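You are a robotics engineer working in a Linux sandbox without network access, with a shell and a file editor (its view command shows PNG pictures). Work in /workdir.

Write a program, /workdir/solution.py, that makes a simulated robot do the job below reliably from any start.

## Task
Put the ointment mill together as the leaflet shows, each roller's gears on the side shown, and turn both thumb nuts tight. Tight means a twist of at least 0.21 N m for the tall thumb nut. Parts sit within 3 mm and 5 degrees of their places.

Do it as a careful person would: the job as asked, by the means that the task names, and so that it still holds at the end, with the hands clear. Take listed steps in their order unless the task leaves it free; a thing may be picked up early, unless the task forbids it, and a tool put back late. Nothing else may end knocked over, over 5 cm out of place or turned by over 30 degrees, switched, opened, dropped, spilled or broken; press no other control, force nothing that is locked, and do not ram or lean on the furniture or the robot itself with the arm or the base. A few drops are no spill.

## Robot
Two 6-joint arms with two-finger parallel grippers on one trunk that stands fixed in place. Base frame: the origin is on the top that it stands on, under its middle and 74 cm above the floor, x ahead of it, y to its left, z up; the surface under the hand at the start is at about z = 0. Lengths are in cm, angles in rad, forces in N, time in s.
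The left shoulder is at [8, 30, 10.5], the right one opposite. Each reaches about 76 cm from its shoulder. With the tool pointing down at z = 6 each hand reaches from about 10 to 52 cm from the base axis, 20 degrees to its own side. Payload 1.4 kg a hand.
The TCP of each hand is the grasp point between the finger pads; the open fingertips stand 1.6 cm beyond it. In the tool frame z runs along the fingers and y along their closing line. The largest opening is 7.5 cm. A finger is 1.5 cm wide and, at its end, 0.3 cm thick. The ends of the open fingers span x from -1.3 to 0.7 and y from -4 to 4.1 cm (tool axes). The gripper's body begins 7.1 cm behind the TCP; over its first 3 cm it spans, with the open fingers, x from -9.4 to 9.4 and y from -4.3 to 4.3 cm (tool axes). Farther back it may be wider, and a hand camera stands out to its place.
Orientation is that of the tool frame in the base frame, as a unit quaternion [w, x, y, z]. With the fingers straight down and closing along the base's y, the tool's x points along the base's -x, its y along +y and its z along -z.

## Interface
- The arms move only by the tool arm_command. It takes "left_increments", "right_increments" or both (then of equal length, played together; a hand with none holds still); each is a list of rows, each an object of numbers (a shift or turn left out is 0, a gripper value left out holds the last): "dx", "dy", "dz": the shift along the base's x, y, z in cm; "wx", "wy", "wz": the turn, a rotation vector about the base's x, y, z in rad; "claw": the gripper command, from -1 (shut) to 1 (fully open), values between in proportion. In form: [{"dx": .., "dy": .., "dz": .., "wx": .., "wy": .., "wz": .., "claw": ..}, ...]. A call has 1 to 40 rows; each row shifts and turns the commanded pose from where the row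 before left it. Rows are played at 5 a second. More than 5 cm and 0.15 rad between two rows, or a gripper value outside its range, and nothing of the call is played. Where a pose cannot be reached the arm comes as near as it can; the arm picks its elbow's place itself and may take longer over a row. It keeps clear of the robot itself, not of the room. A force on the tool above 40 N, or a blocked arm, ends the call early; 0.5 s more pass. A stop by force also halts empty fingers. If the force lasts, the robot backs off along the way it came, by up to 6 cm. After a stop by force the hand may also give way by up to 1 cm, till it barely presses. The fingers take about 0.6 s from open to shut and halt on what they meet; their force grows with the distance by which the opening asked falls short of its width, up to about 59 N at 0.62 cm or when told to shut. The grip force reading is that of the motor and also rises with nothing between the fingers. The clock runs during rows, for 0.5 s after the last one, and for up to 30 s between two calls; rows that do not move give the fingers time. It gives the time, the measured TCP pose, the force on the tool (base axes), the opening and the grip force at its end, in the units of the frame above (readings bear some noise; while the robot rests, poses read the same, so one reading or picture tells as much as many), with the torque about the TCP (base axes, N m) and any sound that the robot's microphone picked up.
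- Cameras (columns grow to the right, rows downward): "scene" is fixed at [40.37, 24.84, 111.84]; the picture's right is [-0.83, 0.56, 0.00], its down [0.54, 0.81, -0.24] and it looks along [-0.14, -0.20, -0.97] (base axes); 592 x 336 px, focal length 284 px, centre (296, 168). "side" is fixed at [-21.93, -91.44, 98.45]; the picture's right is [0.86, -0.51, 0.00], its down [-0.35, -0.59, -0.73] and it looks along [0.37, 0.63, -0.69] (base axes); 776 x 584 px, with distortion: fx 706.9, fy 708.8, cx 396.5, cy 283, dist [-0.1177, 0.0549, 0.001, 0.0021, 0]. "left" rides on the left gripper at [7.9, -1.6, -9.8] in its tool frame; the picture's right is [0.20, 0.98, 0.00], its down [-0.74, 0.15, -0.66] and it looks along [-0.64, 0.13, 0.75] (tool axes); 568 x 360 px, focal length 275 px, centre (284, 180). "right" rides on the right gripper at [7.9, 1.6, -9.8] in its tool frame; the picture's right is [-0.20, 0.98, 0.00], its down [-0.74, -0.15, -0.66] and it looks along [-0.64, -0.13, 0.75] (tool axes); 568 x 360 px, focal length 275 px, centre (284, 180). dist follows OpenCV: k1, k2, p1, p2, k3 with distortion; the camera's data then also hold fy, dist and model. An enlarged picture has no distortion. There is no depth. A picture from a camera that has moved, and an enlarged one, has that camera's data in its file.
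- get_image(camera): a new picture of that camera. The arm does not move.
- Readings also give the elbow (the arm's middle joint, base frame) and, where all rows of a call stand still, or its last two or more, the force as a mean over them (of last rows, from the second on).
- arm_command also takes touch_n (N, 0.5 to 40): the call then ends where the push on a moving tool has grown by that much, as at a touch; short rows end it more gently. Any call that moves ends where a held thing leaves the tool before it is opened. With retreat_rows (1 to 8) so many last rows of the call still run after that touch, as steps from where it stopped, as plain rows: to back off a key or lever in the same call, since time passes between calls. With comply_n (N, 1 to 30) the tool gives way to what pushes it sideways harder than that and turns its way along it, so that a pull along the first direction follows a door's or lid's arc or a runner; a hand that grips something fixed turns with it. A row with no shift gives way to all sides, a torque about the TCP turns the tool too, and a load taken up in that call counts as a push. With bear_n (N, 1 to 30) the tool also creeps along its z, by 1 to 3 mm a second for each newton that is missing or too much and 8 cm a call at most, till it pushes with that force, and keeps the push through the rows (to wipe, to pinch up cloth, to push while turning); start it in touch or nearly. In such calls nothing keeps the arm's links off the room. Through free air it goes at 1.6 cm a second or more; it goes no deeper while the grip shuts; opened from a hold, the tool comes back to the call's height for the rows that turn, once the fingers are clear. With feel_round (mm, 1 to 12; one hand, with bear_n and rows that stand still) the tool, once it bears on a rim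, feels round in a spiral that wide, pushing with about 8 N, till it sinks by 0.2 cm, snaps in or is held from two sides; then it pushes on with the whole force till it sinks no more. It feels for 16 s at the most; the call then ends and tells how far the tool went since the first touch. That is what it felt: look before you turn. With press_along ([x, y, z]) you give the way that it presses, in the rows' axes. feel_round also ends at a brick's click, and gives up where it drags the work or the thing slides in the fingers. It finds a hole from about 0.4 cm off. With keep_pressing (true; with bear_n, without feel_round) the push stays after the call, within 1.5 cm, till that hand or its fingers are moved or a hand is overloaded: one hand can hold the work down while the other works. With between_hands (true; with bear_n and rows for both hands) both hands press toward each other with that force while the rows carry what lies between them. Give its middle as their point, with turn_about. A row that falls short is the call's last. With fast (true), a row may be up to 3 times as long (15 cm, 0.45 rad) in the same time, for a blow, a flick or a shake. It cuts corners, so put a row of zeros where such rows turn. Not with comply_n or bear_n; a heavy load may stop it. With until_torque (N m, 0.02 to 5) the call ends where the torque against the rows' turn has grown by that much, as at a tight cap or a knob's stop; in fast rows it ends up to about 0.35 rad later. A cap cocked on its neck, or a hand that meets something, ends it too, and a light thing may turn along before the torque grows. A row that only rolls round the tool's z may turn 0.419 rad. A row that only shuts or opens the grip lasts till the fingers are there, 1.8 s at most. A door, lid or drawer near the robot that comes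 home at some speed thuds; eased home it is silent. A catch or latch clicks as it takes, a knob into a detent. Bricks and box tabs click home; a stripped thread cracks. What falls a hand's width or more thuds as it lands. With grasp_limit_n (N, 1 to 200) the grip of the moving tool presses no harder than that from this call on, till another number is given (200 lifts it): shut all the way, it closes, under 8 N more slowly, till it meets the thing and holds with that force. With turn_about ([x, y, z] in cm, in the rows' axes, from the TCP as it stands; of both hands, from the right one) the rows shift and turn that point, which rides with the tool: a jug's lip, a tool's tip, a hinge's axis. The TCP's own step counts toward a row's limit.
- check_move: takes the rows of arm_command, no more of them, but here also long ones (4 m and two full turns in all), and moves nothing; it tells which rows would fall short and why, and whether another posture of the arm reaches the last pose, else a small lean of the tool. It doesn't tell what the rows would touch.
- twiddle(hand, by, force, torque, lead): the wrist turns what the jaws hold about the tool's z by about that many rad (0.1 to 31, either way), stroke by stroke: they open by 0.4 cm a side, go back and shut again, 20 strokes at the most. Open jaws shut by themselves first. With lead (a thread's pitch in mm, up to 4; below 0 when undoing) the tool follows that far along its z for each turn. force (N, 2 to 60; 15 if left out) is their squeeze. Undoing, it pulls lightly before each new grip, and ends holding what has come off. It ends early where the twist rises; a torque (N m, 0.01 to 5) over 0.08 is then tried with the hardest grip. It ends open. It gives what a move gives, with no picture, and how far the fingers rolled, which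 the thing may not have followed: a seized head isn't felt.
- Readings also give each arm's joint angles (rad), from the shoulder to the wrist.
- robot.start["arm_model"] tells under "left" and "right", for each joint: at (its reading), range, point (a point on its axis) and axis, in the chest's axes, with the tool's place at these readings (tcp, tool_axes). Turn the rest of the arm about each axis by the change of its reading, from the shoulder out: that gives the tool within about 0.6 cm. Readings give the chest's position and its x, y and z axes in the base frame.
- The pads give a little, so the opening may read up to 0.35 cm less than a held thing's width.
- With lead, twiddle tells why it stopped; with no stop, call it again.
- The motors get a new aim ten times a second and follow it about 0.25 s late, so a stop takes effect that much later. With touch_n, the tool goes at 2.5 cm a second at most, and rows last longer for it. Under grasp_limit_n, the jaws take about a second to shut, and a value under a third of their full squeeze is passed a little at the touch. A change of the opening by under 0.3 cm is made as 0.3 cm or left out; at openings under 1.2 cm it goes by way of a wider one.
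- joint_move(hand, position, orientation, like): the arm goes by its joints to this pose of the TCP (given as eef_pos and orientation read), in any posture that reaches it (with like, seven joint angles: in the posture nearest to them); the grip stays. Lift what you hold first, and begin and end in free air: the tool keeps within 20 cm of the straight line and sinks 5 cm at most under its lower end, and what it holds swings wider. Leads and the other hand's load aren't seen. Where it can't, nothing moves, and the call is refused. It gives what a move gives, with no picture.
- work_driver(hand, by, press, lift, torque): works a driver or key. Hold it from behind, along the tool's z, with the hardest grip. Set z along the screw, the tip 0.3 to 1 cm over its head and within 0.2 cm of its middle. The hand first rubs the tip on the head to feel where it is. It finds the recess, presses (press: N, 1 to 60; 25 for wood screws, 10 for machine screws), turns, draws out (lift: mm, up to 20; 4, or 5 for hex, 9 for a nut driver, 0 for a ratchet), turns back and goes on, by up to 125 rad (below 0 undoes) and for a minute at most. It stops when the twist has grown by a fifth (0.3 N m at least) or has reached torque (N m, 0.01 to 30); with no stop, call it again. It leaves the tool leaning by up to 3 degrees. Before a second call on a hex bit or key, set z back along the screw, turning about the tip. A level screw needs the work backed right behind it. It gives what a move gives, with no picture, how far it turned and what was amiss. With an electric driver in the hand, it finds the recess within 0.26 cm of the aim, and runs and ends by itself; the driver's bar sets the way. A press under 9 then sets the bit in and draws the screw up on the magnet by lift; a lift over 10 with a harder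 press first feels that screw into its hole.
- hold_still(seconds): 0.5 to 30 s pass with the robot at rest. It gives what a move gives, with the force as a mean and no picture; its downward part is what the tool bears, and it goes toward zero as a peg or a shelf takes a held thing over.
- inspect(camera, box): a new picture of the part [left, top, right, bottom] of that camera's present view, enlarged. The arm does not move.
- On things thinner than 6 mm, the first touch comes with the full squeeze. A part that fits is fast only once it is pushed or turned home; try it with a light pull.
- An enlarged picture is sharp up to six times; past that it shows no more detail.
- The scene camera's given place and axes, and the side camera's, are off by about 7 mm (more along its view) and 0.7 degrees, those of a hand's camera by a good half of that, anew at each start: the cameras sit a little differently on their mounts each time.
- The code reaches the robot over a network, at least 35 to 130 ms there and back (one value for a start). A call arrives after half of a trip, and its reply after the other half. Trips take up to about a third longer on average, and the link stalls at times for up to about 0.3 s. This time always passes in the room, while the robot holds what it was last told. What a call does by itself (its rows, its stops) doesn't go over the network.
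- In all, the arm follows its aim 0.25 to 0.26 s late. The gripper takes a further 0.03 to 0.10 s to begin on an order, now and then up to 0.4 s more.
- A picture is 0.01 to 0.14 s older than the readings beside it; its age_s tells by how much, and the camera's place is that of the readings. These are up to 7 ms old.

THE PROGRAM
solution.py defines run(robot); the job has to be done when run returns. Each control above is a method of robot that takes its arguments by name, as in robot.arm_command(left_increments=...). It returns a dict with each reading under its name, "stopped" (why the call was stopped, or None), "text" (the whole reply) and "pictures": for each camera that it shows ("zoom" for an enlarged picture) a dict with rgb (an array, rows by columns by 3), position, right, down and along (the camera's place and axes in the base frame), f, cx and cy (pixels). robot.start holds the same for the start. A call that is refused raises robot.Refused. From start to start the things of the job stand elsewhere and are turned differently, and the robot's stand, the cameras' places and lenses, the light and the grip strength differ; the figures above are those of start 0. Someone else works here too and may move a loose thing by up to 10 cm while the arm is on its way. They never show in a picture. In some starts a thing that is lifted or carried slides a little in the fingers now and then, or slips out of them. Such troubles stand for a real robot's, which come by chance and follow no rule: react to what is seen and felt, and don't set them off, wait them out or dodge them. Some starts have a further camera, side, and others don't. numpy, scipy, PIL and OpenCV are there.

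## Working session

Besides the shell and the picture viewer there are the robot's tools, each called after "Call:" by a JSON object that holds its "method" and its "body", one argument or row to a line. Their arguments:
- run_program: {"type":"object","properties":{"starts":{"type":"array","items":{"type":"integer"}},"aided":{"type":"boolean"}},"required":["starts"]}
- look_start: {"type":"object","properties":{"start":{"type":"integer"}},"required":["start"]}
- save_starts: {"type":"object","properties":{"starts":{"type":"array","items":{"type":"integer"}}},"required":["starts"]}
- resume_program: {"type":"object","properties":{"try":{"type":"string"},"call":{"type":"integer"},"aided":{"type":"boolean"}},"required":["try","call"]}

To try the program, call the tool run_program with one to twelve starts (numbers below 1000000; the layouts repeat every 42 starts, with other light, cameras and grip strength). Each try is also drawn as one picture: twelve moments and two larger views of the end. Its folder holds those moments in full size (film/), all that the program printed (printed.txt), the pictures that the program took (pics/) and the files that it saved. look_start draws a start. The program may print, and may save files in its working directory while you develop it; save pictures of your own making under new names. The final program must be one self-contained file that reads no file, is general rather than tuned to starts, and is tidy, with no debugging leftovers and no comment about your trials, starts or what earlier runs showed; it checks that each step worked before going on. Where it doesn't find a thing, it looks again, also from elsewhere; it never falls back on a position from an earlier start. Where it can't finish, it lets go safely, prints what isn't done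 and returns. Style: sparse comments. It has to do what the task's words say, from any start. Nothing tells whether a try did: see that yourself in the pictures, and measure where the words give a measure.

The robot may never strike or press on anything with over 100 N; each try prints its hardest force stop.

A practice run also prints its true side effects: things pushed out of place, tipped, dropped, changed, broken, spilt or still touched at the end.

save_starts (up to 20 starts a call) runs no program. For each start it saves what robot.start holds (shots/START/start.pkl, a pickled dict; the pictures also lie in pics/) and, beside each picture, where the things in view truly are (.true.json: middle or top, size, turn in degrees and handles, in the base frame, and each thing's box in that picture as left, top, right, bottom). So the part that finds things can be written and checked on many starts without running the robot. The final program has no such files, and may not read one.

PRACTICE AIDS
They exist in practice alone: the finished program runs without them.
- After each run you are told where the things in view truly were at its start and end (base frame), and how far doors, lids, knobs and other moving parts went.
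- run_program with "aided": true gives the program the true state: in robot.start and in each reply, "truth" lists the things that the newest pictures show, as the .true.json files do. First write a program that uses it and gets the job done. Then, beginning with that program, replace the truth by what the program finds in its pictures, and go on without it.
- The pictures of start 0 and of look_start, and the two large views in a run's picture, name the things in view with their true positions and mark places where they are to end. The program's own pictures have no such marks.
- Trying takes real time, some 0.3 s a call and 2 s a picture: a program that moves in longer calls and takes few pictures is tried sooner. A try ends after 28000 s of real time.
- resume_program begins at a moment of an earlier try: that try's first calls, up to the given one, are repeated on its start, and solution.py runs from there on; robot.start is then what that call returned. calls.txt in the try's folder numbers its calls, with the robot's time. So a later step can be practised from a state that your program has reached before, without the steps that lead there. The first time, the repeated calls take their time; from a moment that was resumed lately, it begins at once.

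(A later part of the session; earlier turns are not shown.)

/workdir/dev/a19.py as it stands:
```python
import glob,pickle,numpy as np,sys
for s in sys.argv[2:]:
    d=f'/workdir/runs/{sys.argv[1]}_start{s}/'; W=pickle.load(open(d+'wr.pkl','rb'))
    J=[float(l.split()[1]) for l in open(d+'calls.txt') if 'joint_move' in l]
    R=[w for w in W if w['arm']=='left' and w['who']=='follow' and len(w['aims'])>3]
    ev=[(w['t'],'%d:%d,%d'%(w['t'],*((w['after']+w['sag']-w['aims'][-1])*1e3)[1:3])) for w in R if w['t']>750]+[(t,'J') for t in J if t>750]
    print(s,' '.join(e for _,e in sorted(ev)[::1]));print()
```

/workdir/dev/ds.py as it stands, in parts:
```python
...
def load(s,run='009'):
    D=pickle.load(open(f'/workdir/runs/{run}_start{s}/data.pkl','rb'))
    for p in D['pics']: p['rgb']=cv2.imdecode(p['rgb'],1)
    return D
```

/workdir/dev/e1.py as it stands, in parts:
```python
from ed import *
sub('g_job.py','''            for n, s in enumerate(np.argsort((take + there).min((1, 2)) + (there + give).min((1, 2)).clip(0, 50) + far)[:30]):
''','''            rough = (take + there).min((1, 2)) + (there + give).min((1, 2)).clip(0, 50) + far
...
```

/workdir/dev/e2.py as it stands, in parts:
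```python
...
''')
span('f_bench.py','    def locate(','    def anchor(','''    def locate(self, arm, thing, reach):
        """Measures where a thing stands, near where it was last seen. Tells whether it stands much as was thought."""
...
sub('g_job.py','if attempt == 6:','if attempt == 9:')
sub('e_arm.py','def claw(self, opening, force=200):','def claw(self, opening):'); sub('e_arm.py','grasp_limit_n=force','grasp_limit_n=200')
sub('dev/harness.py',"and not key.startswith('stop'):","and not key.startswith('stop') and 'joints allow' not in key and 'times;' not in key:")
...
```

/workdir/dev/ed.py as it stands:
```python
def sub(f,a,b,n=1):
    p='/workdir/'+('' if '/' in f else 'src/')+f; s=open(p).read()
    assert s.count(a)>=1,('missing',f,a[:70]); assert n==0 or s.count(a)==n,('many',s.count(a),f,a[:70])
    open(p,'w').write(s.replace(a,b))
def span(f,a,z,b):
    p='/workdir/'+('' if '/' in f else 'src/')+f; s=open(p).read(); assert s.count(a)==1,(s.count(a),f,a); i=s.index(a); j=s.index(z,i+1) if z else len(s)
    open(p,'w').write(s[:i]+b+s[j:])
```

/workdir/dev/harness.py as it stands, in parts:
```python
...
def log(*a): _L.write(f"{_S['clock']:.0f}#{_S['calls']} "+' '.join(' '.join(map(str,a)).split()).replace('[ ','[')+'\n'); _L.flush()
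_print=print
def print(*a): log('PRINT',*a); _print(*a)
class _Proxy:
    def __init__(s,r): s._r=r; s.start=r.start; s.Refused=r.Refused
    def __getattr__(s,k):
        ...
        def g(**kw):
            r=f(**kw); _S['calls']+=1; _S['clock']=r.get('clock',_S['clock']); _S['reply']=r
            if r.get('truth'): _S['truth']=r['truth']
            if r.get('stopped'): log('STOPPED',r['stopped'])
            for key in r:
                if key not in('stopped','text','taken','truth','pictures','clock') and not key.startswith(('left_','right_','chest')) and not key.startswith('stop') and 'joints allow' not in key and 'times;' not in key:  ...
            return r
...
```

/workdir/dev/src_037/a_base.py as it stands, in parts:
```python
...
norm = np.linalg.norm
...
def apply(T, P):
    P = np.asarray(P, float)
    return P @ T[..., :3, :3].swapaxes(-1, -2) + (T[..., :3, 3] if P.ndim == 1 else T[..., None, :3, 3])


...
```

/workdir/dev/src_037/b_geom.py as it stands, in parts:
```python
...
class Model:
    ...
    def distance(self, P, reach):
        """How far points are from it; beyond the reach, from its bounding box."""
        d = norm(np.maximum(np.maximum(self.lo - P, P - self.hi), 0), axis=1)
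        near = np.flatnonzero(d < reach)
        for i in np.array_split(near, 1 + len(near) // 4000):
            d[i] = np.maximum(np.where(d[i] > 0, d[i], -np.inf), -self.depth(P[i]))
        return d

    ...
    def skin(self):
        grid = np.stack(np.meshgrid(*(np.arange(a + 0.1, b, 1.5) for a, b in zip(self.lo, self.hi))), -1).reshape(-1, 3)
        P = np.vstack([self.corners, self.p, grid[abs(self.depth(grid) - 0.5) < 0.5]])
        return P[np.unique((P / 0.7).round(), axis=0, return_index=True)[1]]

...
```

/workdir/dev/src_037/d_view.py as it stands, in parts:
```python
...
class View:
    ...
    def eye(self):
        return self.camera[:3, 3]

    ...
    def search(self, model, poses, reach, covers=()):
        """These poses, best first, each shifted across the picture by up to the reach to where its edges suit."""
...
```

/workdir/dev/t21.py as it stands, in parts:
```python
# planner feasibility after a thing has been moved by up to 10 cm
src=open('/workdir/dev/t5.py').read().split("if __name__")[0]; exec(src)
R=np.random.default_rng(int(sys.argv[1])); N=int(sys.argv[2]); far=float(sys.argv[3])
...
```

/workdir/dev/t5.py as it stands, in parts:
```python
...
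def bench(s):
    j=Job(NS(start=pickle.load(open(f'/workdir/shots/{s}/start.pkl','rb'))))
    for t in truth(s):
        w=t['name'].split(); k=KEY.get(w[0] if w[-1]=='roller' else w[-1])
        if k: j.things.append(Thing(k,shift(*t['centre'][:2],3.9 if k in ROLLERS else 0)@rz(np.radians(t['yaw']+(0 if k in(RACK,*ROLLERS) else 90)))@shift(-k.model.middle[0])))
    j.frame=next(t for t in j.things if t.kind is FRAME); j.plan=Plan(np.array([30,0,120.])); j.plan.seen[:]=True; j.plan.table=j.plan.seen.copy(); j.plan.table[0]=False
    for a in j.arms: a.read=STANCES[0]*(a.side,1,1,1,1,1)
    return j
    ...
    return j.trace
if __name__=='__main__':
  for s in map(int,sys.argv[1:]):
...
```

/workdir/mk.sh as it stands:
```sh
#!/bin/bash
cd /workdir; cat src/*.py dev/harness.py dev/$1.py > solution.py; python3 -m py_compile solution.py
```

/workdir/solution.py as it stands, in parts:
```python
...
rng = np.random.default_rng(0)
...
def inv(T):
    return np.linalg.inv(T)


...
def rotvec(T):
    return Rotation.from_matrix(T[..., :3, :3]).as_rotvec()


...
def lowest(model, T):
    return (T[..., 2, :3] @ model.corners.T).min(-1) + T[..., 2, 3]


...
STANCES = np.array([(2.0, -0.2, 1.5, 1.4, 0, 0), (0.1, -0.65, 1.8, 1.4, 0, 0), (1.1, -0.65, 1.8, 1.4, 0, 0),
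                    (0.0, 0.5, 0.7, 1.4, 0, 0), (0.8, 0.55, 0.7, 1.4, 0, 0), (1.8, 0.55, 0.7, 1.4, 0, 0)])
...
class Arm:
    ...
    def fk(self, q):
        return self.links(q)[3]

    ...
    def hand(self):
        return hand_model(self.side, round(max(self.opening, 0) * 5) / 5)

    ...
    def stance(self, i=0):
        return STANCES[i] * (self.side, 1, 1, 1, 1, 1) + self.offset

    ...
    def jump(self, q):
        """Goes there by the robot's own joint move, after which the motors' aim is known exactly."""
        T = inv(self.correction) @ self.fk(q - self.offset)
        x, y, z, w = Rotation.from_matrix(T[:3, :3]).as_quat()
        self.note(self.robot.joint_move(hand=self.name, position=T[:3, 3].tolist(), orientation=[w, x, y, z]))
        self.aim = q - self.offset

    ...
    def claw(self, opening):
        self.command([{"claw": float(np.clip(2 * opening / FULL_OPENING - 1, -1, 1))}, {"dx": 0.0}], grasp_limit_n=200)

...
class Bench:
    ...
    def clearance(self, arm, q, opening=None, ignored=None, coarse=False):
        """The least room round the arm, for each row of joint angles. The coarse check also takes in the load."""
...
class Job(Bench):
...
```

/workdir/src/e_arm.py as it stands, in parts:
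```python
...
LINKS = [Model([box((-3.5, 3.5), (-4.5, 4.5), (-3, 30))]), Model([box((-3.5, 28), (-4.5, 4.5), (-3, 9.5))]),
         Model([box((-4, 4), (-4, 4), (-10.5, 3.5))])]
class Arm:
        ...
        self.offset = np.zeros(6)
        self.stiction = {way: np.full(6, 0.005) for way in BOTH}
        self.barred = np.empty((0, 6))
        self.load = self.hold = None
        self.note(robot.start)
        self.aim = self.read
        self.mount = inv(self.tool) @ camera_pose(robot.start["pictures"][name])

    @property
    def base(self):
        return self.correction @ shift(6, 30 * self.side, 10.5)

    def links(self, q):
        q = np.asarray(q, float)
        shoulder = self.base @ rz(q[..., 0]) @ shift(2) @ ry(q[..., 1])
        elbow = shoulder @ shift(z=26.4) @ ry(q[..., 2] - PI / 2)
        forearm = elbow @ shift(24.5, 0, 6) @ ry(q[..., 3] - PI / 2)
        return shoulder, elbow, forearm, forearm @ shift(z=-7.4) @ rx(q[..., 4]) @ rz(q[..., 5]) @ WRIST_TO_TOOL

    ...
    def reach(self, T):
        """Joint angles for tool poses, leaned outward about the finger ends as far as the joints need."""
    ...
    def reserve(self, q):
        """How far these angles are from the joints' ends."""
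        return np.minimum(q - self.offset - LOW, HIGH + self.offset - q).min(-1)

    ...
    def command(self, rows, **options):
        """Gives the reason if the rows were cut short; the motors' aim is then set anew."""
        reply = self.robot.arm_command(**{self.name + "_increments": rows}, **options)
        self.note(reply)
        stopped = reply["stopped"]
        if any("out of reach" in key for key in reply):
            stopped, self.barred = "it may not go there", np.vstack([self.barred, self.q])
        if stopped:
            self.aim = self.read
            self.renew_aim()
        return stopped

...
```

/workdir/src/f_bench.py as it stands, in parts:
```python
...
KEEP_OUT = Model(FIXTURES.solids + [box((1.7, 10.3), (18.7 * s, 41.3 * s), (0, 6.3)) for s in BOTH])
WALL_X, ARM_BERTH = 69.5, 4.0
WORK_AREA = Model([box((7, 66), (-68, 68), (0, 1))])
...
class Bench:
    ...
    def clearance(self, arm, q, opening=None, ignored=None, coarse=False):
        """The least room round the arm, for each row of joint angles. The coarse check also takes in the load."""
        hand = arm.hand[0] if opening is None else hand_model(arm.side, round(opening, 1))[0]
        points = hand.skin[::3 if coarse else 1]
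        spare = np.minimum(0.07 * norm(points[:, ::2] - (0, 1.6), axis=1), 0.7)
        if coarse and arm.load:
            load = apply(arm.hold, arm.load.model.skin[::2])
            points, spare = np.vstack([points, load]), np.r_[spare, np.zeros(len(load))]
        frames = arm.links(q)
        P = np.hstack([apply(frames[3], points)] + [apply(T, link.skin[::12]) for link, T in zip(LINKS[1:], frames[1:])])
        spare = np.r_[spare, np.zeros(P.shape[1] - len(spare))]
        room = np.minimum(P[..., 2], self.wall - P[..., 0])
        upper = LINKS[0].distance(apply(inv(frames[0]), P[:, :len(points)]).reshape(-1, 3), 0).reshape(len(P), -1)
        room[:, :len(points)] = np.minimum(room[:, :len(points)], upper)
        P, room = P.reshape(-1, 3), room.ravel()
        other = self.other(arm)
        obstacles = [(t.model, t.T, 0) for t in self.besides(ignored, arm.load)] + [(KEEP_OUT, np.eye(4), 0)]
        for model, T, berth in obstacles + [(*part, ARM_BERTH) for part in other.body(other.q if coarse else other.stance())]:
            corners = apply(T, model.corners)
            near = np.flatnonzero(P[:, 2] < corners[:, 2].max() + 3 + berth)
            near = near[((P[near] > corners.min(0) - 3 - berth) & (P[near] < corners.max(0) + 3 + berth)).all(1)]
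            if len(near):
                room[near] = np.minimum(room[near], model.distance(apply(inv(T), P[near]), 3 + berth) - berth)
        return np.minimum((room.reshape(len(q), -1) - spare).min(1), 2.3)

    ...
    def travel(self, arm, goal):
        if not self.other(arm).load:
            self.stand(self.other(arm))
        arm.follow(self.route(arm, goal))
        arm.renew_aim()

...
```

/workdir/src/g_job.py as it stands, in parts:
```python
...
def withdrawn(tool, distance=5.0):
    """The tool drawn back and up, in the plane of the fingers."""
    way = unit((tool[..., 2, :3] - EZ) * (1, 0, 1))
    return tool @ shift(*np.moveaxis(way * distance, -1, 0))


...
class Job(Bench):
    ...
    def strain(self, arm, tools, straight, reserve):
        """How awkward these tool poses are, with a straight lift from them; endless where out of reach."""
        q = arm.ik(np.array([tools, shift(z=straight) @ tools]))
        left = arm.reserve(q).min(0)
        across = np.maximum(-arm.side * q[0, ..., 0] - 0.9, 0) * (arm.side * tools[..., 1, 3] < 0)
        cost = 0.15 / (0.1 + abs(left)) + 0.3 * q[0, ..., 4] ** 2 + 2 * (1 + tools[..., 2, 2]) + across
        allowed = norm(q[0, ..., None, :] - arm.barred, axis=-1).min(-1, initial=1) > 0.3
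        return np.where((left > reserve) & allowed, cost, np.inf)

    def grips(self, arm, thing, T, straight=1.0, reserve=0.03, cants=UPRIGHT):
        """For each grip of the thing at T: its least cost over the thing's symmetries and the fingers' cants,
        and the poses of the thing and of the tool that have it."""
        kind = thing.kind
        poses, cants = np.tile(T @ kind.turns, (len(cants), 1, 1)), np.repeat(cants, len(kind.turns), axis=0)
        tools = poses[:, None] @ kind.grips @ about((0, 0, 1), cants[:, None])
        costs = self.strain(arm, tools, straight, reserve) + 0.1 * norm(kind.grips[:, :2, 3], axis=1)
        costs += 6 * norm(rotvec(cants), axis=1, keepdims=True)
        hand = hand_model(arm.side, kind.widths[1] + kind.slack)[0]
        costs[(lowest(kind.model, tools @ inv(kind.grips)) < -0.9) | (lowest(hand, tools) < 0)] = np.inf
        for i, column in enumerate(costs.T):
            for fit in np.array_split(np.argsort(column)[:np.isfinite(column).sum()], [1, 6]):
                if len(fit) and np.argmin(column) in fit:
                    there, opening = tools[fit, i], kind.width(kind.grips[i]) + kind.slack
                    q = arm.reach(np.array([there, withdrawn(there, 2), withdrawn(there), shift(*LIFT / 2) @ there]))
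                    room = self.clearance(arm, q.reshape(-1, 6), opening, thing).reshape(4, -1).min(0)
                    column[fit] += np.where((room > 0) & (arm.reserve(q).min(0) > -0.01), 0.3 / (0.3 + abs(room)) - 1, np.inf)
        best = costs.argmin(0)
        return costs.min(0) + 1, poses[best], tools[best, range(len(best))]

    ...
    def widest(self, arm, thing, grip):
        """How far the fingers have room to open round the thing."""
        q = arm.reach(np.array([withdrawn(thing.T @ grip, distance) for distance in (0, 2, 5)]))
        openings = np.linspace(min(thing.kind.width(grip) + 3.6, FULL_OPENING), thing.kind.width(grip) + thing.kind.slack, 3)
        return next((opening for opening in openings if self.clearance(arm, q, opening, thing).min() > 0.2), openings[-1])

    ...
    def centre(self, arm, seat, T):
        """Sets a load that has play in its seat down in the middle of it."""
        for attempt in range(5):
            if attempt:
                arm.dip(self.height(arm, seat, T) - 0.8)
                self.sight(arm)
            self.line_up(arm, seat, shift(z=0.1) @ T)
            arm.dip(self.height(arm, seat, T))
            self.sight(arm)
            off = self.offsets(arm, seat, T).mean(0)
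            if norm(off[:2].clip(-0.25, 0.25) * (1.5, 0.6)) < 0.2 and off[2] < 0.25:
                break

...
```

```bash
cd /workdir && cat src/*.py > solution.py; W=60 ./tr 39 | cut -c1-420; echo; grep -v "fit v" runs/039_start342/log.txt | sed -n 1,24p | cut -c1-230; grep -c "may not go" runs/039_start342/log.txt
```

```text
325: 740 STOPPED stopped in row 9 (right hand): the held thing le;741 the right arm stopped: stopped in row 9 (right hand): th;886 CHECK hopper False;
332: 
334: 513 STOPPED stopped in row 6 (right hand): the held thing le;514 the right arm stopped: stopped in row 6 (right hand): th;
335: 
336: 627 KEY right hand out of reach, approached as far as the ar;628 the right arm stopped: it may not go there;
337: 1219 STOPPED stopped in row 22 (left hand): the held thing l;1220 the left arm stopped: stopped in row 22 (left hand): th;
338: 843 CHECK hopper False;
339: 836 KEY right hand out of reach, approached as far as the ar;861 CHECK hopper False;
340: 812 CHECK hopper False;
341: 
342: 222 KEY right hand out of reach, approached as far as the ar;223 the right arm stopped: it may not go there;249 KEY right hand out of reach, approached as far as the ar;250 the right arm stopped: it may not go there;326 KEY right hand out of reach, approached as far as the ar;327 the right arm stopped: it may not go there;402 KEY right hand out of reach, approached as far as the ar;402 the right arm stopped: it 
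343: 

9#3 follow l 29 [-4.5 53. 24.9] err [-0.08 0.27 -0.24] [3 10 2 -6 -11 -13] w 7.5
15#5 follow r 17 [-4.4 -52.8 25.5] err [-0.03 -0.03 0.38] [-2 1 -16 7 1 -2] w 7.5
16#14 identify v1 9s missing [] frame[0.8 -0.6]-0 leaflet[1.2 -0.7]-0 rack[1. -0.5]-0 red g[1. -0.6]-0 yellow[1.1 -0.6]-0 green[1. -0.6]-0 drip pan[0.1 -0.5]-1 chute[0.6 -0.7]-1 hopper[0.6 -0.5]-0 bearing bar[0.6 -0.7]-0 bearing b
30#15 follow l 17 [-4.2 73.3 23.4] err [-0.02 -0.11 0.26] [0 0 -11 9 5 11] w 7.5
36#17 follow r 23 [37.2 -62.1 22.9] err [0.06 -0.09 -0.23] [-1 3 5 -5 -1 -8] w 7.5
37#21 identify v2 7s missing [] frame[0.8 -0.6]-0 leaflet[1.2 -0.7]-0 rack[1. -0.5]-0 red g[1. -0.6]-0 yellow[1.1 -0.6]-0 green[1. -0.6]-0 drip pan[0.9 -0.5]1 chute[0.6 -0.7]-1 hopper[0.6 -0.5]-0 bearing bar[0.6 -0.7]-0 bearing ba
49#22 follow l 16 [37. 62. 23.8] err [-0.09 0.02 0.68] [0 -17 4 -9 5 2] w 7.5
54#24 follow r 16 [-4.1 -73.4 22.4] err [0.06 0.05 -0.72] [1 15 0 11 -2 -3] w 7.5
55#29 identify v3 8s missing [] frame[0.8 -0.6]-0 leaflet[1.2 -0.7]-0 rack[1. -0.5]-0 red g[1. -0.6]-0 yellow[1.1 -0.6]-0 green[1. -0.6]-0 drip pan[0.9 -0.6]0 chute[0.6 -0.7]-1 hopper[0.6 -0.5]-0 bearing bar[0.6 -0.7]-0 bearing ba
70#30 follow r 26 [49.8 -29.8 25.8] err [-0.1 0.22 0.48] [2 -19 15 -14 5 -10] w 7.5
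70#32 identify v4 7s missing [] frame[0.8 -0.6]-0 leaflet[1.2 -0.7]-0 rack[1. -0.5]-0 red g[1. -0.6]-0 yellow[1.1 -0.6]-0 green[1. -0.6]-0 drip pan[0.9 -0.6]0 chute[0.6 -0.7]-1 hopper[0.6 -0.5]-0 bearing bar[0.6 -0.7]-0 bearing ba
85#33 follow r 31 [-4.3 -52.8 25.2] err [0.12 0.02 0.07] [6 -2 -1 2 -2 4] w 7.5
92#35 follow l 25 [28.9 -0.8 27.3] err [0.02 0.01 -0.1 ] [0 2 0 1 1 1] w 7.5
104#40 follow l 23 [26.2 -1.7 24.4] err [-0. -0.16 -0.15] [-1 5 1 -5 0 2] w 7.5
110#44 follow l 13 [36. 5.1 24.2] err [-0.03 0.06 0.09] [-2 3 -9 9 5 2] w 7.5
120#48 follow l 19 [26. 5.5 24.6] err [0.05 0.01 -0.11] [0 -3 6 -8 3 -5] w 7.5
126#52 follow l 13 [24. -3.2 22. ] err [0.1 0.08 0.07] [4 0 -2 2 0 -2] w 7.5
133#56 follow l 15 [38.1 2.9 24.4] err [-0.09 0.19 -0.04] [2 -3 -1 9 10 -6] w 7.5
144#60 follow l 36 [-3.1 50.4 24.4] err [0.29 -0.13 0.1 ] [-8 -5 -1 7 2 13] w 7.5
153#62 follow r 35 [25.1 -8.8 26.7] err [0.03 -0.06 0.1 ] [-2 -1 -3 1 -1 3] w 7.5
165#67 follow r 24 [23.1 -12.1 25.1] err [-0.09 0.14 -0.06] [1 -1 1 -5 9 -1] w 7.5
178#72 follow r 25 [26.5 -11.1 22.6] err [0.09 0.02 0.14] [7 -4 -2 -5 -13 -5] w 7.5
190#77 follow r 23 [27.1 -12.2 25.1] err [-0.18 -0.09 -0.08] [2 -4 4 4 3 -4] w 7.5
200#81 follow r 17 [20. -7.3 21.6] err [0.02 -0.1 0.14] [-8 -4 -1 0 9 11] w 7.5
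11
```

```bash
cd /workdir && W=190 ./lg 39 341 "CHECKPOINT 0" "grips|trim" | sed '/CHECKPOINT 1/q' | grep -v "fit v.*?" | tail -32 | uniq -w 22 | cut -c1-135
```

```text
195#87 load [1.63 -0.27 15.21] TRUE [1.6 -0.3 16.2] yaw -90 tilt 2 mine-true [0. 0.1 -0.1] y0 F 0
198#88 follow r 4 [27.2 3.3 14.4] err [-0.03 -0.05 -0.2 ] [0 10 -8 10 0 -1] w 0.23
199#90 fit v21 drip pan q63 n114 p99 [0. -0.01 -0. ] [-5 0 -1]
199#90 load [1.61 -0.11 12.11] TRUE [1.5 -0.2 13.1] yaw -89 tilt 1 mine-true [0.1 0.1 -0.1] y1 F 0
201#91 dip 1.36 [0.02 0.08 -0.76]
202#93 fit v22 drip pan q61 n114 p99 [-0. 0.01 0.02] [0 -3 2]
202#93 load [1.62 -0.09 11.34] TRUE [1.6 -0.2 12.3] yaw -89 tilt 1 mine-true [0. 0.2 -0. ] y2 F 0
211#94 jiggle [0.02 0.7 ] [0.02 0.03 -0.04] [-3 0 0 -6 5 -3]
212#96 fit v23 drip pan q63 n114 p99 [-0.02 0. 0.01] [-1 -3 3]
212#96 load [1.63 -0.09 11.29] TRUE [1.6 -0.2 12.2] yaw -89 tilt 1 mine-true [0. 0.2 0. ] y1 F 0
221#97 jiggle [0.02 1.1 ] [0.12 0.14 -1. ] [-4 0 0 -8 9 4]
222#99 fit v24 drip pan q62 n94 p100 [-0.01 0.01 -0.02] [1 5 2]
222#99 load [1.71 0.01 10.09] TRUE [1.7 -0.1 11. ] yaw -89 tilt 3 mine-true [0. 0.2 0. ] y1 F 0
227#100 follow r 13 [27.3 3.6 6.2] err [-0.01 0.13 -0.14] [0 8 -6 2 6 3] w 0.23
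228#102 fit v25 drip pan q71 n18 p92 [-0. 0.02 0. ] [-7 -1 3]
228#102 load [1.77 0.02 3.81] TRUE [1.8 -0.1 4.8] yaw -89 tilt 2 mine-true [-0. 0.2 -0.1] y1 F 0
232#106 fit v26 drip pan q0 n5 p91 [0. 0. 0.] [0 0 0]
232#106 load [2.19 0.2 3.91] TRUE [2.2 0. 4.9] yaw -89 tilt 2 mine-true [-0. 0.2 -0.1] y2 F 0
234#107 dip 0.93 [-0.04 -0. -0.65]
236#109 fit v27 drip pan q0 n6 p90 [-0. -0. 0.] [0 0 0]
236#109 load [2.13 0.12 3.2 ] TRUE [2.1 0. 4.2] yaw -89 tilt 2 mine-true [0. 0.2 -0.1] y2 F 0
237#110 claw (np.float64(1.73),) 1.75 [0.02 -0.01 0. ]
240#111 follow r 7 [28. 2.6 10.5] err [0.03 -0. 0.04] [0 -1 0 0 -1 6] w 1.75
241#113 fit v28 drip pan q73 n38 p93 [-0.14 0.03 0.03] [-1 33 13]
248#114 follow r 16 [33.8 2.2 19.7] err [0.05 -0.14 0.15] [-4 1 -8 9 0 13] w 1.75
250#117 fit v29 drip pan q73 n146 p100 [0.03 -0.17 0.04] [23 17 22]
250#117 CHECK drip pan True looks 2 TRUE [2.1 0. 4.2] yaw -89 tilt 2 mine-true [0.1 0.1 -0.3] y1
252#118 CHECKPOINT 1 cpu 27
```

```bash
cd /workdir && grep -h "out of reach" runs/039_start3{42,36,39}/log.txt | cut -c1-330 | sed -n '1,4p;11,14p'; grep -v "fit v" runs/039_start342/log.txt | sed -n 25,40p | cut -c1-120; python - <<'E'
import pickle,numpy as np
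np.set_printoptions(precision=2,suppress=True,linewidth=200)
for s,lo,hi in((342,205,330),(336,615,635),(339,825,845)):
  W=pickle.load(open(f'/workdir/runs/039_start{s}/wr.pkl','rb'))
  for w in W:
    if lo<w['t']<hi and w['arm']=='right': print(s,w['t'],w['who'],w['before'],w['aims'][-1],w['after'])
E
```

```text
222#91 KEY right hand out of reach, approached as far as the arm can row 1 (row 1: the arm would meet the robot's body; short by 0.4 cm and 0.087 rad)
249#105 KEY right hand out of reach, approached as far as the arm can row 34 (row 34: the arm would meet the robot's body; short by 0.7 cm and 0.052 rad)
326#139 KEY right hand out of reach, approached as far as the arm can row 29 (row 29: the arm would meet the robot's body; short by 0.4 cm and 0.017 rad)
402#173 KEY right hand out of reach, approached as far as the arm can row 29 (row 29: the arm would meet the robot's body; short by 0.5 cm and 0.017 rad)
627#350 KEY right hand out of reach, approached as far as the arm can row 5 (row 5: the arm would meet the robot's body; short by 0.5 cm and 0.0 rad)
836#439 KEY right hand out of reach, approached as far as the arm can row 1 (row 1: the arm can't take that pose from this posture; short by 0.0 cm and 0.07 rad)
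207#85 follow r 18 [35.3 -14. 23.1] err [-0.07 -0.15 -0.09] [-1 0 -2 8 -10 2] w 7.5
208#88 calib [34. -16. 28. 80. -11. -34.] [0.31 0.14 0.41 -0.18 -2.83 -0.19]
208#88 calib [22. -1. 7. 23. -4. -19.] [-0.42 0.55 0.15 2.33 -1.32 -2.43]
208#88 frame[-1.1 0.6]2 leaflet[-0.7 0.5]-0 rack[-0.8 0.7]-0 red g[-0.9 0.6]-0 yellow[-0.8 0.6]-0 green[-0.9 0.6]-0 drip
211#89 CHECKPOINT 0 cpu 40
211#89 grips left [73]
211#89 grips right [3 5 6 7 9 10 20 21 22 23 25 26]
211#89 grips left [9 26 59 76]
211#89 grips right [4 19 50 65]
211#89 MOVE drip pan right grip [-5.9 0.8 2.1] [0. 0.5 -0.87] from [22.1 -21.5 -0. ] tilt 0 to [31.6 -4.3 3. ] 1.0 fit_i
222#91 KEY right hand out of reach, approached as far as the arm can row 1 (row 1: the arm would meet the robot's body; 
223#92 TROUBLE the right arm stopped: it may not go there
224#93 claw (9.0,) 7.5 [0. 0. 0.]
226#94 follow r 4 [17.1 -24.1 10.7] err [-0.01 0.07 0.13] [5 -2 -4 2 0 -6] w 7.5
234#95 follow r 33 [-3.7 -52.7 24.9] err [-0.06 -0.24 0.12] [1 -1 -2 -10 1 -2] w 7.5
235#104 FRAMEFIT [0. 0. -0. 0. -0. -0.04] 0.7987800738788199
342 206.7 follow [ 0.88 -0.45  1.92  1.02 -0.04 -1.01] [ 0.06  0.06  1.59  1.39  0.68 -1.73] [ 0.06  0.06  1.59  1.39  0.67 -1.73]
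342 223.0 follow [ 0.06  0.06  1.59  1.39  0.67 -1.73] [ 0.17 -0.63  2.47  1.28  0.53  1.63] [ 0.16 -0.59  2.42  1.28  0.53  1.49]
342 226.0 follow [ 0.16 -0.59  2.42  1.28  0.53  1.49] [ 0.1  -0.58  2.3   1.42  0.52  1.56] [ 0.11 -0.57  2.3   1.43  0.53  1.55]
342 233.8 follow [ 0.11 -0.57  2.3   1.43  0.53  1.55] [-2.  -0.2  1.5  1.4  0.   0. ] [-2.   -0.2   1.5   1.39  0.   -0.  ]
342 249.6 follow [-2.   -0.2   1.5   1.39 -0.   -0.  ] [ 0.2  -0.63  2.47  1.27  0.53  1.59] [ 0.13 -0.62  2.43  1.27  0.51  1.54]
342 252.6 follow [ 0.13 -0.62  2.43  1.27  0.51  1.54] [ 0.07 -0.61  2.31  1.41  0.51  1.61] [ 0.07 -0.6   2.31  1.41  0.51  1.61]
342 260.4 follow [ 0.07 -0.6   2.31  1.41  0.51  1.61] [-2.  -0.2  1.5  1.4  0.   0. ] [-2.   -0.2   1.51  1.39  0.   -0.  ]
342 277.4 follow [-2.   -0.2   1.51  1.39 -0.   -0.  ] [-0.8   0.55  0.7   1.4   0.    0.  ] [-0.8   0.55  0.7   1.4  -0.   -0.01]
342 292.8 follow [-0.8   0.54  0.7   1.4  -0.   -0.01] [-1.8   0.55  0.7   1.4   0.    0.  ] [-1.8   0.56  0.7   1.4  -0.01 -0.  ]
342 305.2 follow [-1.8   0.56  0.7   1.4  -0.   -0.  ] [0.  0.5 0.7 1.4 0.  0. ] [-0.    0.5   0.7   1.4   0.   -0.01]
342 326.6 follow [-0.    0.5   0.7   1.4   0.   -0.01] [ 0.2  -0.64  2.47  1.27  0.53  1.58] [ 0.19 -0.62  2.44  1.27  0.52  1.57]
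342 329.5 follow [ 0.19 -0.62  2.44  1.27  0.52  1.57] [ 0.13 -0.61  2.32  1.41  0.52  1.64] [ 0.13 -0.6   2.32  1.41  0.52  1.64]
336 617.3 follow [ 0.85  0.43  1.04  1.48 -0.25 -0.83] [-0.12 -0.31  2.24  1.08 -0.01  0.11] [-0.12 -0.31  2.24  1.08 -0.01  0.11]
336 623.3 follow [-0.12 -0.31  2.24  1.08 -0.01  0.11] [-0.15 -0.3   2.32  0.98 -0.    0.14] [-0.15 -0.3   2.33  0.99 -0.    0.14]
336 627.6 follow [-0.15 -0.3   2.33  0.99 -0.    0.14] [-0.15 -0.26  2.41  0.85  0.    0.14] [-0.15 -0.26  2.4   0.87  0.    0.14]
336 630.7 follow [-0.15 -0.26  2.4   0.87  0.    0.14] [-0.15 -0.31  2.3   1.01  0.    0.14] [-0.15 -0.31  2.31  1.    0.    0.14]
339 833.5 jiggle [0.82 0.45 1.23 1.01 0.36 0.66] [0.83 0.47 1.24 1.03 0.34 0.67] [0.82 0.45 1.22 1.01 0.36 0.66]
339 839.9 follow [0.82 0.45 1.22 1.02 0.36 0.66] [0.8  0.46 1.   1.23 0.37 0.68] [0.8  0.46 1.   1.23 0.37 0.68]
```

```bash
cd /workdir && grep -l check_move dev/*.py runs/*/solution.py | head; cat > dev/x9.py <<'E'
def main(robot,b):
    b=Job(robot); out=[]
    for arm in b.arms: arm.jump(np.r_[arm.q[0], STANCES[0, 1:]])
    for arm in b.arms: arm.jump(arm.stance())
    for arm,op in((b.arms[1],7.5),(b.arms[0],3)):
        q0=np.array([0,-.3,1.8,1.3,0,0]); arm.jump(q0); arm.claw(op)
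        Q=rng.uniform((-1.2,-1.1,1.7,-.3,-1.1,-2),(1.2,.6,2.88,1.48,1.1,2),(60000,6)); T=arm.fk(Q)
        Q=Q[(T[:,2,3]>2)&(T[:,2,3]<25)&(lowest(arm.hand[0],T)>2.5)&(T[:,2,2]<-.1)][:12000]
        c=np.concatenate([b.clearance(arm,x) for x in np.array_split(Q,60)])
        Q=np.vstack([Q[(c>-1)&(c<2.29)][:450],Q[c>2.29][:250]])
        for i,q in enumerate(Q):
            T=arm.fk(np.linspace(q0,q,5)); rows=[dict(zip(("dx","dy","dz","wx","wy","wz"),r)) for r in np.c_[np.diff(T[:,:3,3],axis=0),rotvec(T[1:]@inv(T[:-1]))].tolist()]
            r=robot._r.check_move(**{arm.name+'_increments':rows}); out.append((arm.side,op,q,r['text']))
            if i%50==0: _pk.dump(out,open('cm.pkl','wb'))
        arm.jump(arm.stance())
    _pk.dump(out,open('cm.pkl','wb'))
E
./mk.sh x9
```

```text
dev/x3.py
runs/007_start0/solution.py
runs/022_start0/solution.py
runs/022_start1/solution.py
```

Call:
{"method": "run_program", "body": {
  "starts": [342],
  "aided": true
}}

```text
start 342: the program ran to its end; ended at 113 s after 1410 calls; force stops 0; side effects: none; picture: runs/040_start342/film.png
truly, at the start (base frame, cm): drip pan middle [23.1, -22.1, 0.9], turned -77.0 degrees; outlet chute middle [50.6, -30.8, 3.3], turned 112.0 degrees; feed hopper middle [15.7, -43.7, 1.9], turned 92.0 degrees; bearing bar middle [63.6, -31.2, 1.8], turned -47.0 degrees; bearing bar middle [41.2, -43.8, 1.8], turned 166.0 degrees; red geared roller middle [38.4, 23.3, 3.9], turned -1.0 degrees; yellow geared roller middle [37.6, 30.8, 3.9], turned -1.0 degrees; green geared roller middle [37.3, 15.8, 3.9], turned -1.0 degrees; tall thumb nut middle [50.2, 10.0, 1.5], turned 74.0 degrees; tall thumb nut middle [21.6, 23.5, 1.5], turned 58.0 degrees; roller draining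 rack middle [37.5, 25.7, 2.3], turned -1.0 degrees; leaflet middle [65.7, 5.1, 13.3], turned -90.0 degrees; ointment mill frame middle [30.4, -5.0, 7.2], turned -90.0 degrees; cream base tub middle [69.9, 55.0, 7.0], turned -78.0 degrees
truly, at the end (base frame, cm): drip pan middle [23.1, -22.1, 0.9], turned -77.0 degrees; outlet chute middle [50.6, -30.8, 3.3], turned 112.0 degrees; feed hopper middle [15.7, -43.7, 1.9], turned 92.0 degrees; bearing bar middle [63.6, -31.2, 1.8], turned -47.0 degrees; bearing bar middle [41.2, -43.8, 1.8], turned 166.0 degrees; red geared roller middle [38.4, 23.3, 3.9], turned -1.0 degrees; yellow geared roller middle [37.6, 30.8, 3.9], turned -1.0 degrees; green geared roller middle [37.3, 15.8, 3.9], turned -1.0 degrees; tall thumb nut middle [50.2, 10.0, 1.5], turned 74.0 degrees; tall thumb nut middle [21.6, 23.5, 1.5], turned 58.0 degrees
```

```bash
cd /workdir && cat src/*.py > solution.py; cd dev; cat > a20.py <<'E'
src=open('/workdir/dev/t5.py').read().split("if __name__")[0]; exec(src)
import re,collections
D=pickle.load(open('/workdir/runs/040_start342/cm.pkl','rb'))
C=collections.Counter(re.sub(r'-?[\d.]+','#',d[3])[:170] for d in D)
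for k,v in C.most_common(6): print(v,repr(k))
print(repr(next(d[3] for d in D if 'body' in d[3])))
E
python a20.py
```

```text
1239 'every row is in reach'
63 "right hand would fall short: row # (row #: the arm would meet the robot's body; short by # cm and # rad; no clear posture reaches the last pose from here; it does with th"
62 "left hand would fall short: row # (row #: the arm would meet the robot's body; short by # cm and # rad; no clear posture reaches the last pose from here; it does with the"
8 "left hand would fall short: row # (row #: the arm would meet the robot's body; short by # cm and # rad; no clear posture reaches the last pose from here)"
7 "left hand would fall short: row #, # (row #: the arm would meet the robot's body; short by # cm and # rad; no clear posture reaches the last pose from here; it does with "
6 "right hand would fall short: row # (row #: the arm would meet the robot's body; short by # cm and # rad; no clear posture reaches the last pose from here)"
"right hand would fall short: row 4 (row 4: the arm would meet the robot's body; short by 2.8 cm and 0.105 rad; no clear posture reaches the last pose from here; it does with the tool turned by [0.14, 0.227, 0.0] rad about the base axes)"
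```

```bash
cd /workdir/dev; cat > a20.py <<'E'
src=open('/workdir/dev/t5.py').read().split("if __name__")[0]; exec(src)
import re,collections
D=pickle.load(open('/workdir/runs/040_start342/cm.pkl','rb'))
D=[d for d in D if 'every row' in d[3] or re.search(r"row 4: the arm would meet",d[3])]
D+=[(-1,7.5,np.array(q),'row 4: the arm would meet; short by 0.4 cm') for q in([.2,-.64,2.47,1.27,.53,1.58],[-.15,-.26,2.43,.85,0,.14])]
j=bench(0); j.things=[]; X=[]
for side,op,q,t in D:
    a=j.arms[side<0]; a.opening=op; F=a.links(q); H=a.hand[0]
    P=apply(F[3],H.skin); up=LINKS[0].distance(apply(inv(F[0]),P),8); base=KEEP_OUT.distance(P,8)
    W=apply(F[2],LINKS[2].skin); 
    X.append((side,op,*q,'meet' in t,j.clearance(a,q[None])[0],up.min(),base.min(),*H.skin[up.argmin()],*H.skin[base.argmin()],*(P[base.argmin()]-(6,30*side,0)),float(re.search(r'short by ([\d.]+)',t).group(1)) if 'meet' in t else 0))
X=np.array(X); np.save('/tmp/X.npy',X); bad=X[:,8]>0
for lo in np.arange(-1,2.5,.5): m=(X[:,9]>=lo)&(X[:,9]<lo+.5); print(lo,m.sum(),(m&bad).sum())
np.set_printoptions(precision=1,suppress=True,linewidth=200)
B=X[bad&(X[:,9]>0)]; 
for r in B[np.argsort(-B[:,9])][:22]: print(r[:2],r[2:8].round(2),'c,up,base',r[9:12],'hp',r[12:15],r[15:18],'at',r[18:21],r[21])
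print(X[-2:,9:])
E
python a20.py
```

```text
-1.0 220 126
-0.5 81 18
0.0 90 3
0.5 98 1
1.0 122 0
1.5 161 0
2.0 615 0
[1. 3.] [-0.6 -0.9  2.6  0.5  0.1  0.1] c,up,base [0.6 1.3 1.9] hp [  9.7  -0.5 -11.7] [  9.7  -0.5 -11.7] at [ 5.  -4.8  9.8] 0.6
[1. 3.] [ 1.  -0.8  2.8  0.5 -0.9  0.2] c,up,base [0.2 0.9 1.1] hp [  4.6  -1.1 -12. ] [  9.7  -0.5 -11.7] at [ 5.5 -2.5  9.4] 1.1
[1. 3.] [ 0.8 -0.9  2.7  0.5  0.1 -0.4] c,up,base [0.1 1.3 0.8] hp [  9.7  -1.2 -11.7] [ 9.7 -2.9 -9.3] at [2.9 8.  7.1] 4.9
[-1.   7.5] [-0.1 -0.3  2.4  0.8  0.   0.1] c,up,base [0.1 0.8 1.1] hp [ 9.7  2.9 -9.3] [  9.7   2.9 -11.7] at [ 6.1 -0.  13.2] 0.4
[[ -0.3   0.1   1.1   0.6   5.7  -4.1   0.6   6.3  -5.6   5.7   2.4  11.5   0.4]
 [  0.1   0.8   1.1   9.7   2.9  -9.3   9.7   2.9 -11.7   6.1  -0.   13.2   0.4]]
```

```bash
cd /workdir/dev && python - <<'E'
from ed import sub
sub('e_arm.py','''        stopped = reply["stopped"]
        if any("out of reach" in key for key in reply):
            stopped, self.barred = "it may not go there", np.vstack([self.barred, self.q])
''','''        stopped = reply["stopped"] or next((why for key, why in reply.items() if "out of reach" in key), None)
        if "robot's body" in str(stopped):
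            self.barred = np.vstack([self.barred, self.q])
''')
sub('e_arm.py','''    @property
    def q(self):''','''    def allowed(self, q):
        """Whether these angles are well away from those at which the robot has held the arm back."""
        return norm(q[..., None, :] - self.barred, axis=-1).min(-1, initial=1) > 0.3

    @property
    def q(self):''')
sub('g_job.py','''        allowed = norm(q[0, ..., None, :] - arm.barred, axis=-1).min(-1, initial=1) > 0.3
        return np.where((left > reserve) & allowed, cost, np.inf)''','''        return np.where((left > reserve) & arm.allowed(q[0]), cost, np.inf)''')
sub('g_job.py','''                    column[fit] += np.where((room > 0) & (arm.reserve(q).min(0) > -0.01), 0.3 / (0.3 + abs(room)) - 1, np.inf)''',
'''                    fine = (room > 0) & ((arm.reserve(q) > -0.01) & arm.allowed(q)).all(0)
                    column[fit] += np.where(fine, 0.3 / (0.3 + abs(room)) - 1, np.inf)''')
sub('g_job.py','''        kind = thing.kind
        self.travel(arm, arm.reach(withdrawn(thing.T @ grip)))
        arm.claw(self.widest(arm, thing, grip))
''','''        kind, opening = thing.kind, self.widest(arm, thing, grip)
        arm.claw(min(opening, arm.opening))
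        self.travel(arm, arm.reach(withdrawn(thing.T @ grip)))
        arm.claw(opening)
''')
sub('f_bench.py','WALL_X, ARM_BERTH = 69.5, 4.0','WALL_X, ARM_BERTH, OWN_BERTH = 69.5, 4.0, 0.5')
sub('f_bench.py','np.minimum(room[:, :len(points)], upper)','np.minimum(room[:, :len(points)], upper - OWN_BERTH)')
sub('f_bench.py','[(KEEP_OUT, np.eye(4), 0)]','[(KEEP_OUT, np.eye(4), OWN_BERTH)]')
E
grep -n "def distance" -A9 ../src/b_geom.py
cat > a21.py <<'E'
import re,glob,numpy as np,sys,collections
R=[]
for f in sorted(sum((glob.glob(f'/workdir/runs/{r}_start*/log.txt') for r in sys.argv[1:]),[])):
    L=open(f).read().splitlines()
    for i,l in enumerate(L):
        if 'CHECK drip' in l and 'TRUE' in l:
            v=lambda l:[[float(x) for x in g.split()] for g in re.findall(r'\[([^\],]*)\]',l)]
            P=L[:i][::-1]; ld=next(m for m in P if ' load [' in m); dp=next((m for m in P if ' dip ' in m),None); mv=next(m for m in P if 'MOVE' in m)
            if dp and 'TRUE' in ld: R.append((f.split('/')[-2],v(l)[0],v(ld)[0],v(ld)[1],float(dp.split()[2]),v(dp)[0][2],v(mv)[0][0]<-5))
print(sorted(collections.Counter((r[1][0],r[1][2]) for r in R).items()))
print(sorted(collections.Counter(r[1][1] for r in R if r[1][2]==3.9).items()))
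N=[r for r in R if int(r[0][:3])>=27]
for fr in (True,False):
    S=[r for r in N if r[6]==fr and r[1][2]==3.9]
    print('front' if fr else 'side',len(S),'mine x',np.mean([r[2][0] for r in S]).round(2),'true-mine held',np.mean([r[3][0]-r[2][0] for r in S]).round(2),np.std([r[3][0]-r[2][0] for r in S]).round(2),'release shift',np.mean([r[1][0]-r[3][0] for r in S]).round(2),'y err',np.std([r[3][1]-r[2][1] for r in S]).round(2),'mine z',np.percentile([r[2][2] for r in S],[0,10,50,90,100]).round(2),'true z held',sorted(collections.Counter(r[3][2] for r in S).items()))
for r in R:
    if r[1][2]>3.9: print(r)
E
python a21.py 02? 03?
```

```text
73:    def distance(self, P, reach):
74-        """How far points are from it; beyond the reach, from its bounding box."""
75-        d = norm(np.maximum(np.maximum(self.lo - P, P - self.hi), 0), axis=1)
76-        near = np.flatnonzero(d < reach)
77-        for i in np.array_split(near, 1 + len(near) // 4000):
78-            d[i] = np.maximum(np.where(d[i] > 0, d[i], -np.inf), -self.depth(P[i]))
79-        return d
80-
81-    @functools.cached_property
82-    def skin(self):
[((1.95, 3.06), 1), ((2.1, 3.9), 7), ((2.1, 4.2), 1), ((2.14, 2.99), 1), ((2.2, 3.9), 12), ((2.26, 3.0), 1), ((2.3, 3.9), 31), ((2.4, 2.93), 1), ((2.4, 3.9), 38), ((2.45, 3.0), 2), ((2.46, 2.93), 1), ((2.47, 2.94), 1), ((2.47, 2.96), 1), ((2.48, 2.9), 1), ((2.48, 2.93), 2), ((2.49, 2.93), 1), ((2.5, 3.9), 25), ((2.57, 2.95), 1), ((2.85, 2.97), 1)]
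[(-0.2, 27), (-0.1, 24), (0.0, 22), (0.1, 16), (0.2, 23), (0.3, 1)]
front 90 mine x 2.04 true-mine held 0.07 0.06 release shift 0.23 y err 0.18 mine z [2.76 2.87 3.1  3.48 4.65] true z held [(3.9, 20), (4.0, 32), (4.1, 6), (4.2, 4), (4.3, 14), (4.4, 11), (4.5, 2), (5.3, 1)]
numpy/_core/fromnumeric.py:3860: RuntimeWarning: Mean of empty slice.
  return _methods._mean(a, axis=axis, dtype=dtype,
numpy/_core/_methods.py:144: RuntimeWarning: invalid value encountered in scalar divide
  ret = ret.dtype.type(ret / rcount)
numpy/_core/_methods.py:222: RuntimeWarning: Degrees of freedom <= 0 for slice
  ret = _var(a, axis=axis, dtype=dtype, out=out, ddof=ddof,
numpy/_core/_methods.py:180: RuntimeWarning: invalid value encountered in divide
  arrmean = um.true_divide(arrmean, div, out=arrmean,
numpy/_core/_methods.py:214: RuntimeWarning: invalid value encountered in scalar divide
  ret = ret.dtype.type(ret / rcount)
Traceback (most recent call last):
  File "/workdir/dev/a21.py", line 15, in <module>
    print('front' if fr else 'side',len(S),'mine x',np.mean([r[2][0] for r in S]).round(2),'true-mine held',np.mean([r[3][0]-r[2][0] for r in S]).round(2),np.std([r[3][0]-r[2][0] for r in S]).round(2),'release shift',np.mean([r[1][0]-r[3][0] for r in S]).round(2),'y err',np.std([r[3][1]-r[2][1] for r in S]).round(2),'mine z',np.percentile([r[2][2] for r in S],[0,10,50,90,100]).round(2),'true z held',sorted(collections.Counter(r[3][2] for r in S).items()))
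                                                                                                                                                                                                                                                                                                                                       ~~~~~~~~~~~~~^^^^^^^^^^^^^^^^^^^^^^^^^^^^^^^^^^^^^^^
IndexError: index -1 is out of bounds for axis 0 with size 0
```

```bash
cd /workdir/dev && python - <<'E'
s=open('a21.py').read().split("print(sorted")[0]
s+='''
for r in R: print(r[0][1:3]+'/'+r[0][-3:],'%.2f %.2f'%(r[2][0],r[2][2]-3),'|%.1f %.1f|%.1f %.1f'%(r[3][0],r[3][2]-3.9,r[1][0],r[1][2]-3.9),'d%.2f'%(r[4]+r[5]),end=';  ')
'''
open('a21.py','w').write(s)
E
python a21.py 034 038 039
```

```text
34/300 2.25 0.03 |2.3 0.1|2.3 0.0 d0.28;  34/301 2.23 0.05 |2.3 0.0|2.3 0.0 d0.11;  34/302 2.23 0.08 |2.3 0.1|2.3 0.0 d0.19;  34/303 2.21 0.03 |2.3 0.1|2.3 0.0 d0.29;  34/304 2.28 0.10 |2.4 0.1|2.4 0.0 d0.17;  34/305 2.23 0.21 |2.3 0.0|2.3 0.0 d0.42;  34/306 2.19 0.14 |2.2 0.3|2.1 0.0 d0.26;  34/307 2.22 0.13 |2.3 0.2|2.3 0.0 d0.20;  34/308 2.20 0.25 |2.3 0.1|2.3 0.0 d0.38;  34/309 2.14 0.08 |2.1 0.1|2.1 0.0 d0.46;  34/310 2.09 -0.12 |2.1 0.0|2.1 0.0 d0.33;  34/311 2.14 0.02 |2.3 0.0|2.3 0.0 d0.39;  38/321 2.27 -0.03 |2.4 0.0|2.4 0.0 d0.18;  38/324 2.10 -0.06 |2.2 0.0|2.2 0.0 d0.41;  38/325 2.25 0.11 |2.4 0.0|2.4 0.0 d0.38;  38/326 2.25 0.02 |2.3 0.1|2.3 0.0 d0.13;  38/327 2.28 0.13 |2.4 0.1|2.4 0.0 d0.17;  38/328 2.16 -0.13 |2.3 0.0|2.3 0.0 d0.24;  38/329 2.13 -0.04 |2.2 0.0|2.2 0.0 d0.43;  38/330 2.23 0.09 |2.3 0.2|2.2 0.0 d0.19;  38/330 2.22 0.04 |2.3 0.0|2.3 0.0 d0.41;  38/331 2.18 -0.04 |2.3 0.1|2.3 0.0 d0.23;  38/332 2.27 0.03 |2.3 0.1|2.3 0.0 d0.26;  38/333 2.18 0.13 |2.3 0.1|2.3 0.0 d0.17;  38/346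 2.13 0.04 |2.2 0.0|2.2 0.0 d0.08;  39/325 2.17 -0.01 |2.3 0.1|2.3 0.0 d0.32;  39/332 2.31 -0.12 |2.4 0.1|2.4 0.0 d0.18;  39/334 2.28 0.00 |2.4 0.1|2.4 0.0 d0.04;  39/335 2.10 -0.04 |2.2 0.1|2.2 0.0 d0.19;  39/336 2.29 -0.03 |2.4 0.1|2.4 0.0 d0.08;  39/337 2.27 -0.20 |2.4 0.2|2.4 0.0 d-0.11;  39/338 2.17 0.11 |2.2 0.2|2.2 0.0 d0.19;  39/339 2.32 0.05 |2.4 0.1|2.4 0.0 d0.18;  39/340 2.28 0.03 |2.4 0.1|2.4 0.0 d0.16;  39/341 2.13 0.20 |2.1 0.3|2.1 0.3 d0.28;  39/343 2.28 0.09 |2.4 0.1|2.4 0.0 d0.23;  
```

```bash
cd /workdir/dev && python - <<'E'
from ed import sub
sub('g_job.py','''        """Sets a load that has play in its seat down in the middle of it."""
        for attempt in range(5):''','''        """Sets the pan down in the middle of its play, and not on the lip in front of it."""
        for attempt in range(7):''')
sub('g_job.py','and off[2] < 0.25:','and off[2] < 0.15 + off[0] + 0.03 * attempt:')
sub('f_bench.py',"reshape(-1, 3), 0).reshape(len(P), -1)\n        room[:, :len(points)] = np.minimum(room[:, :len(points)], upper - OWN","reshape(-1, 3), 0).reshape(len(P), -1)\n        room[:, :len(points)] = np.minimum(room[:, :len(points)], upper - OWN")
E
export OMP_NUM_THREADS=1; (timeout 570 python t5.py $(seq 0 20) > /tmp/o1 &  timeout 570 python t5.py $(seq 21 41) > /tmp/o2; wait); cat /tmp/o1 /tmp/o2 | wc -l;  cat /tmp/o1 /tmp/o2 | grep -E "FAIL|X|Y|^6 "; cat /tmp/o1 /tmp/o2 | grep -oE "[a-z]{3}:[^ ]*" | sed 's/[0-9]*//g; s/:[lr]/:a/; s,/,,g' | sed 's/\(:.*\)[lr]/\1a/; s/\(:.*\)[lr]/\1a/' | sort | uniq -c | tr '\n' ' '
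```

```text
42
6 [30. -5.] 17s pan:r20 red:l25 yel:l55 gre:l45 bar:r40 bar:r20 hop:/r20 nut:l20 nut:r30 chu:r10r10
     57 bar:a      27 bar:aa      26 chu:a      16 chu:aa      42 gre:a      41 hop:a       1 hop:aa      83 nut:a       1 nut:aa      34 pan:a       8 pan:aa      42 red:a      42 yel:a 
```

```bash
cd /workdir/dev && python a19.py 039 332 | cut -c1-1500 | sed 's/J //g'; cd ..; ./mk.sh x2
```

```text
332 874:1,-4 883:-1,-3 887:-5,-2 894:7,-7 900:-7,-3 904:4,-3 916:0,-1 922:-6,3 926:0,0 932:-3,-2 936:-16,-5 947:-1,-5 954:-8,0 965:-2,-2 972:-7,-7 983:2,-8 989:-10,1 1000:-5,0 1007:-13,-4 1018:-3,-4 1025:-10,-1 1036:-4,0 1043:-7,-2 1054:-4,0 1061:-8,0 1072:-10,5 1079:-8,-13 1092:-4,0 1099:-13,0 1109:-5,0 1116:-7,0 1127:-2,-3 1134:-11,-5 1145:-4,-2 1152:-14,1 1163:-5,0 1169:-11,5 1181:2,-8 1188:-13,5 1199:-2,-3 1207:-14,8 1225:0,1 1235:2,2 1243:-4,0 1252:-3,-1 1256:0,2 1262:-1,0 1271:-2,4 1276:5,-7 1293:0,-1 1299:0,-6 1304:1,-2 1310:0,-3 1314:-11,5 1324:-3,-2 1331:-6,-8 1343:-2,-3 1349:-12,4 1360:-6,3 1366:-12,4 1377:-1,-5 1384:-11,-5 1394:-1,-3 1401:-12,-3 1412:2,-8 1418:-9,0 1429:-4,0 1435:-12,0 1446:-1,-3 1453:-12,3 1463:-5,2 1470:-13,1 1481:0,-7 1487:-10,-8 1498:-2,-2 1504:-8,-1 1515:-2,0 1522:-15,7 1533:-1,-6 1540:-8,-3 1551:-2,-3 1557:-10,-1 1568:-2,0 1574:-7,-5 1585:-4,-1 1592:-14,-1 1607:1,-1 1617:-1,0 1624:-4,0 1632:0,2 1636:1,-1 1643:0,-1 1649:0,-4 1654:0,-18 1659:0,-1 1672:-1,1 J
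```

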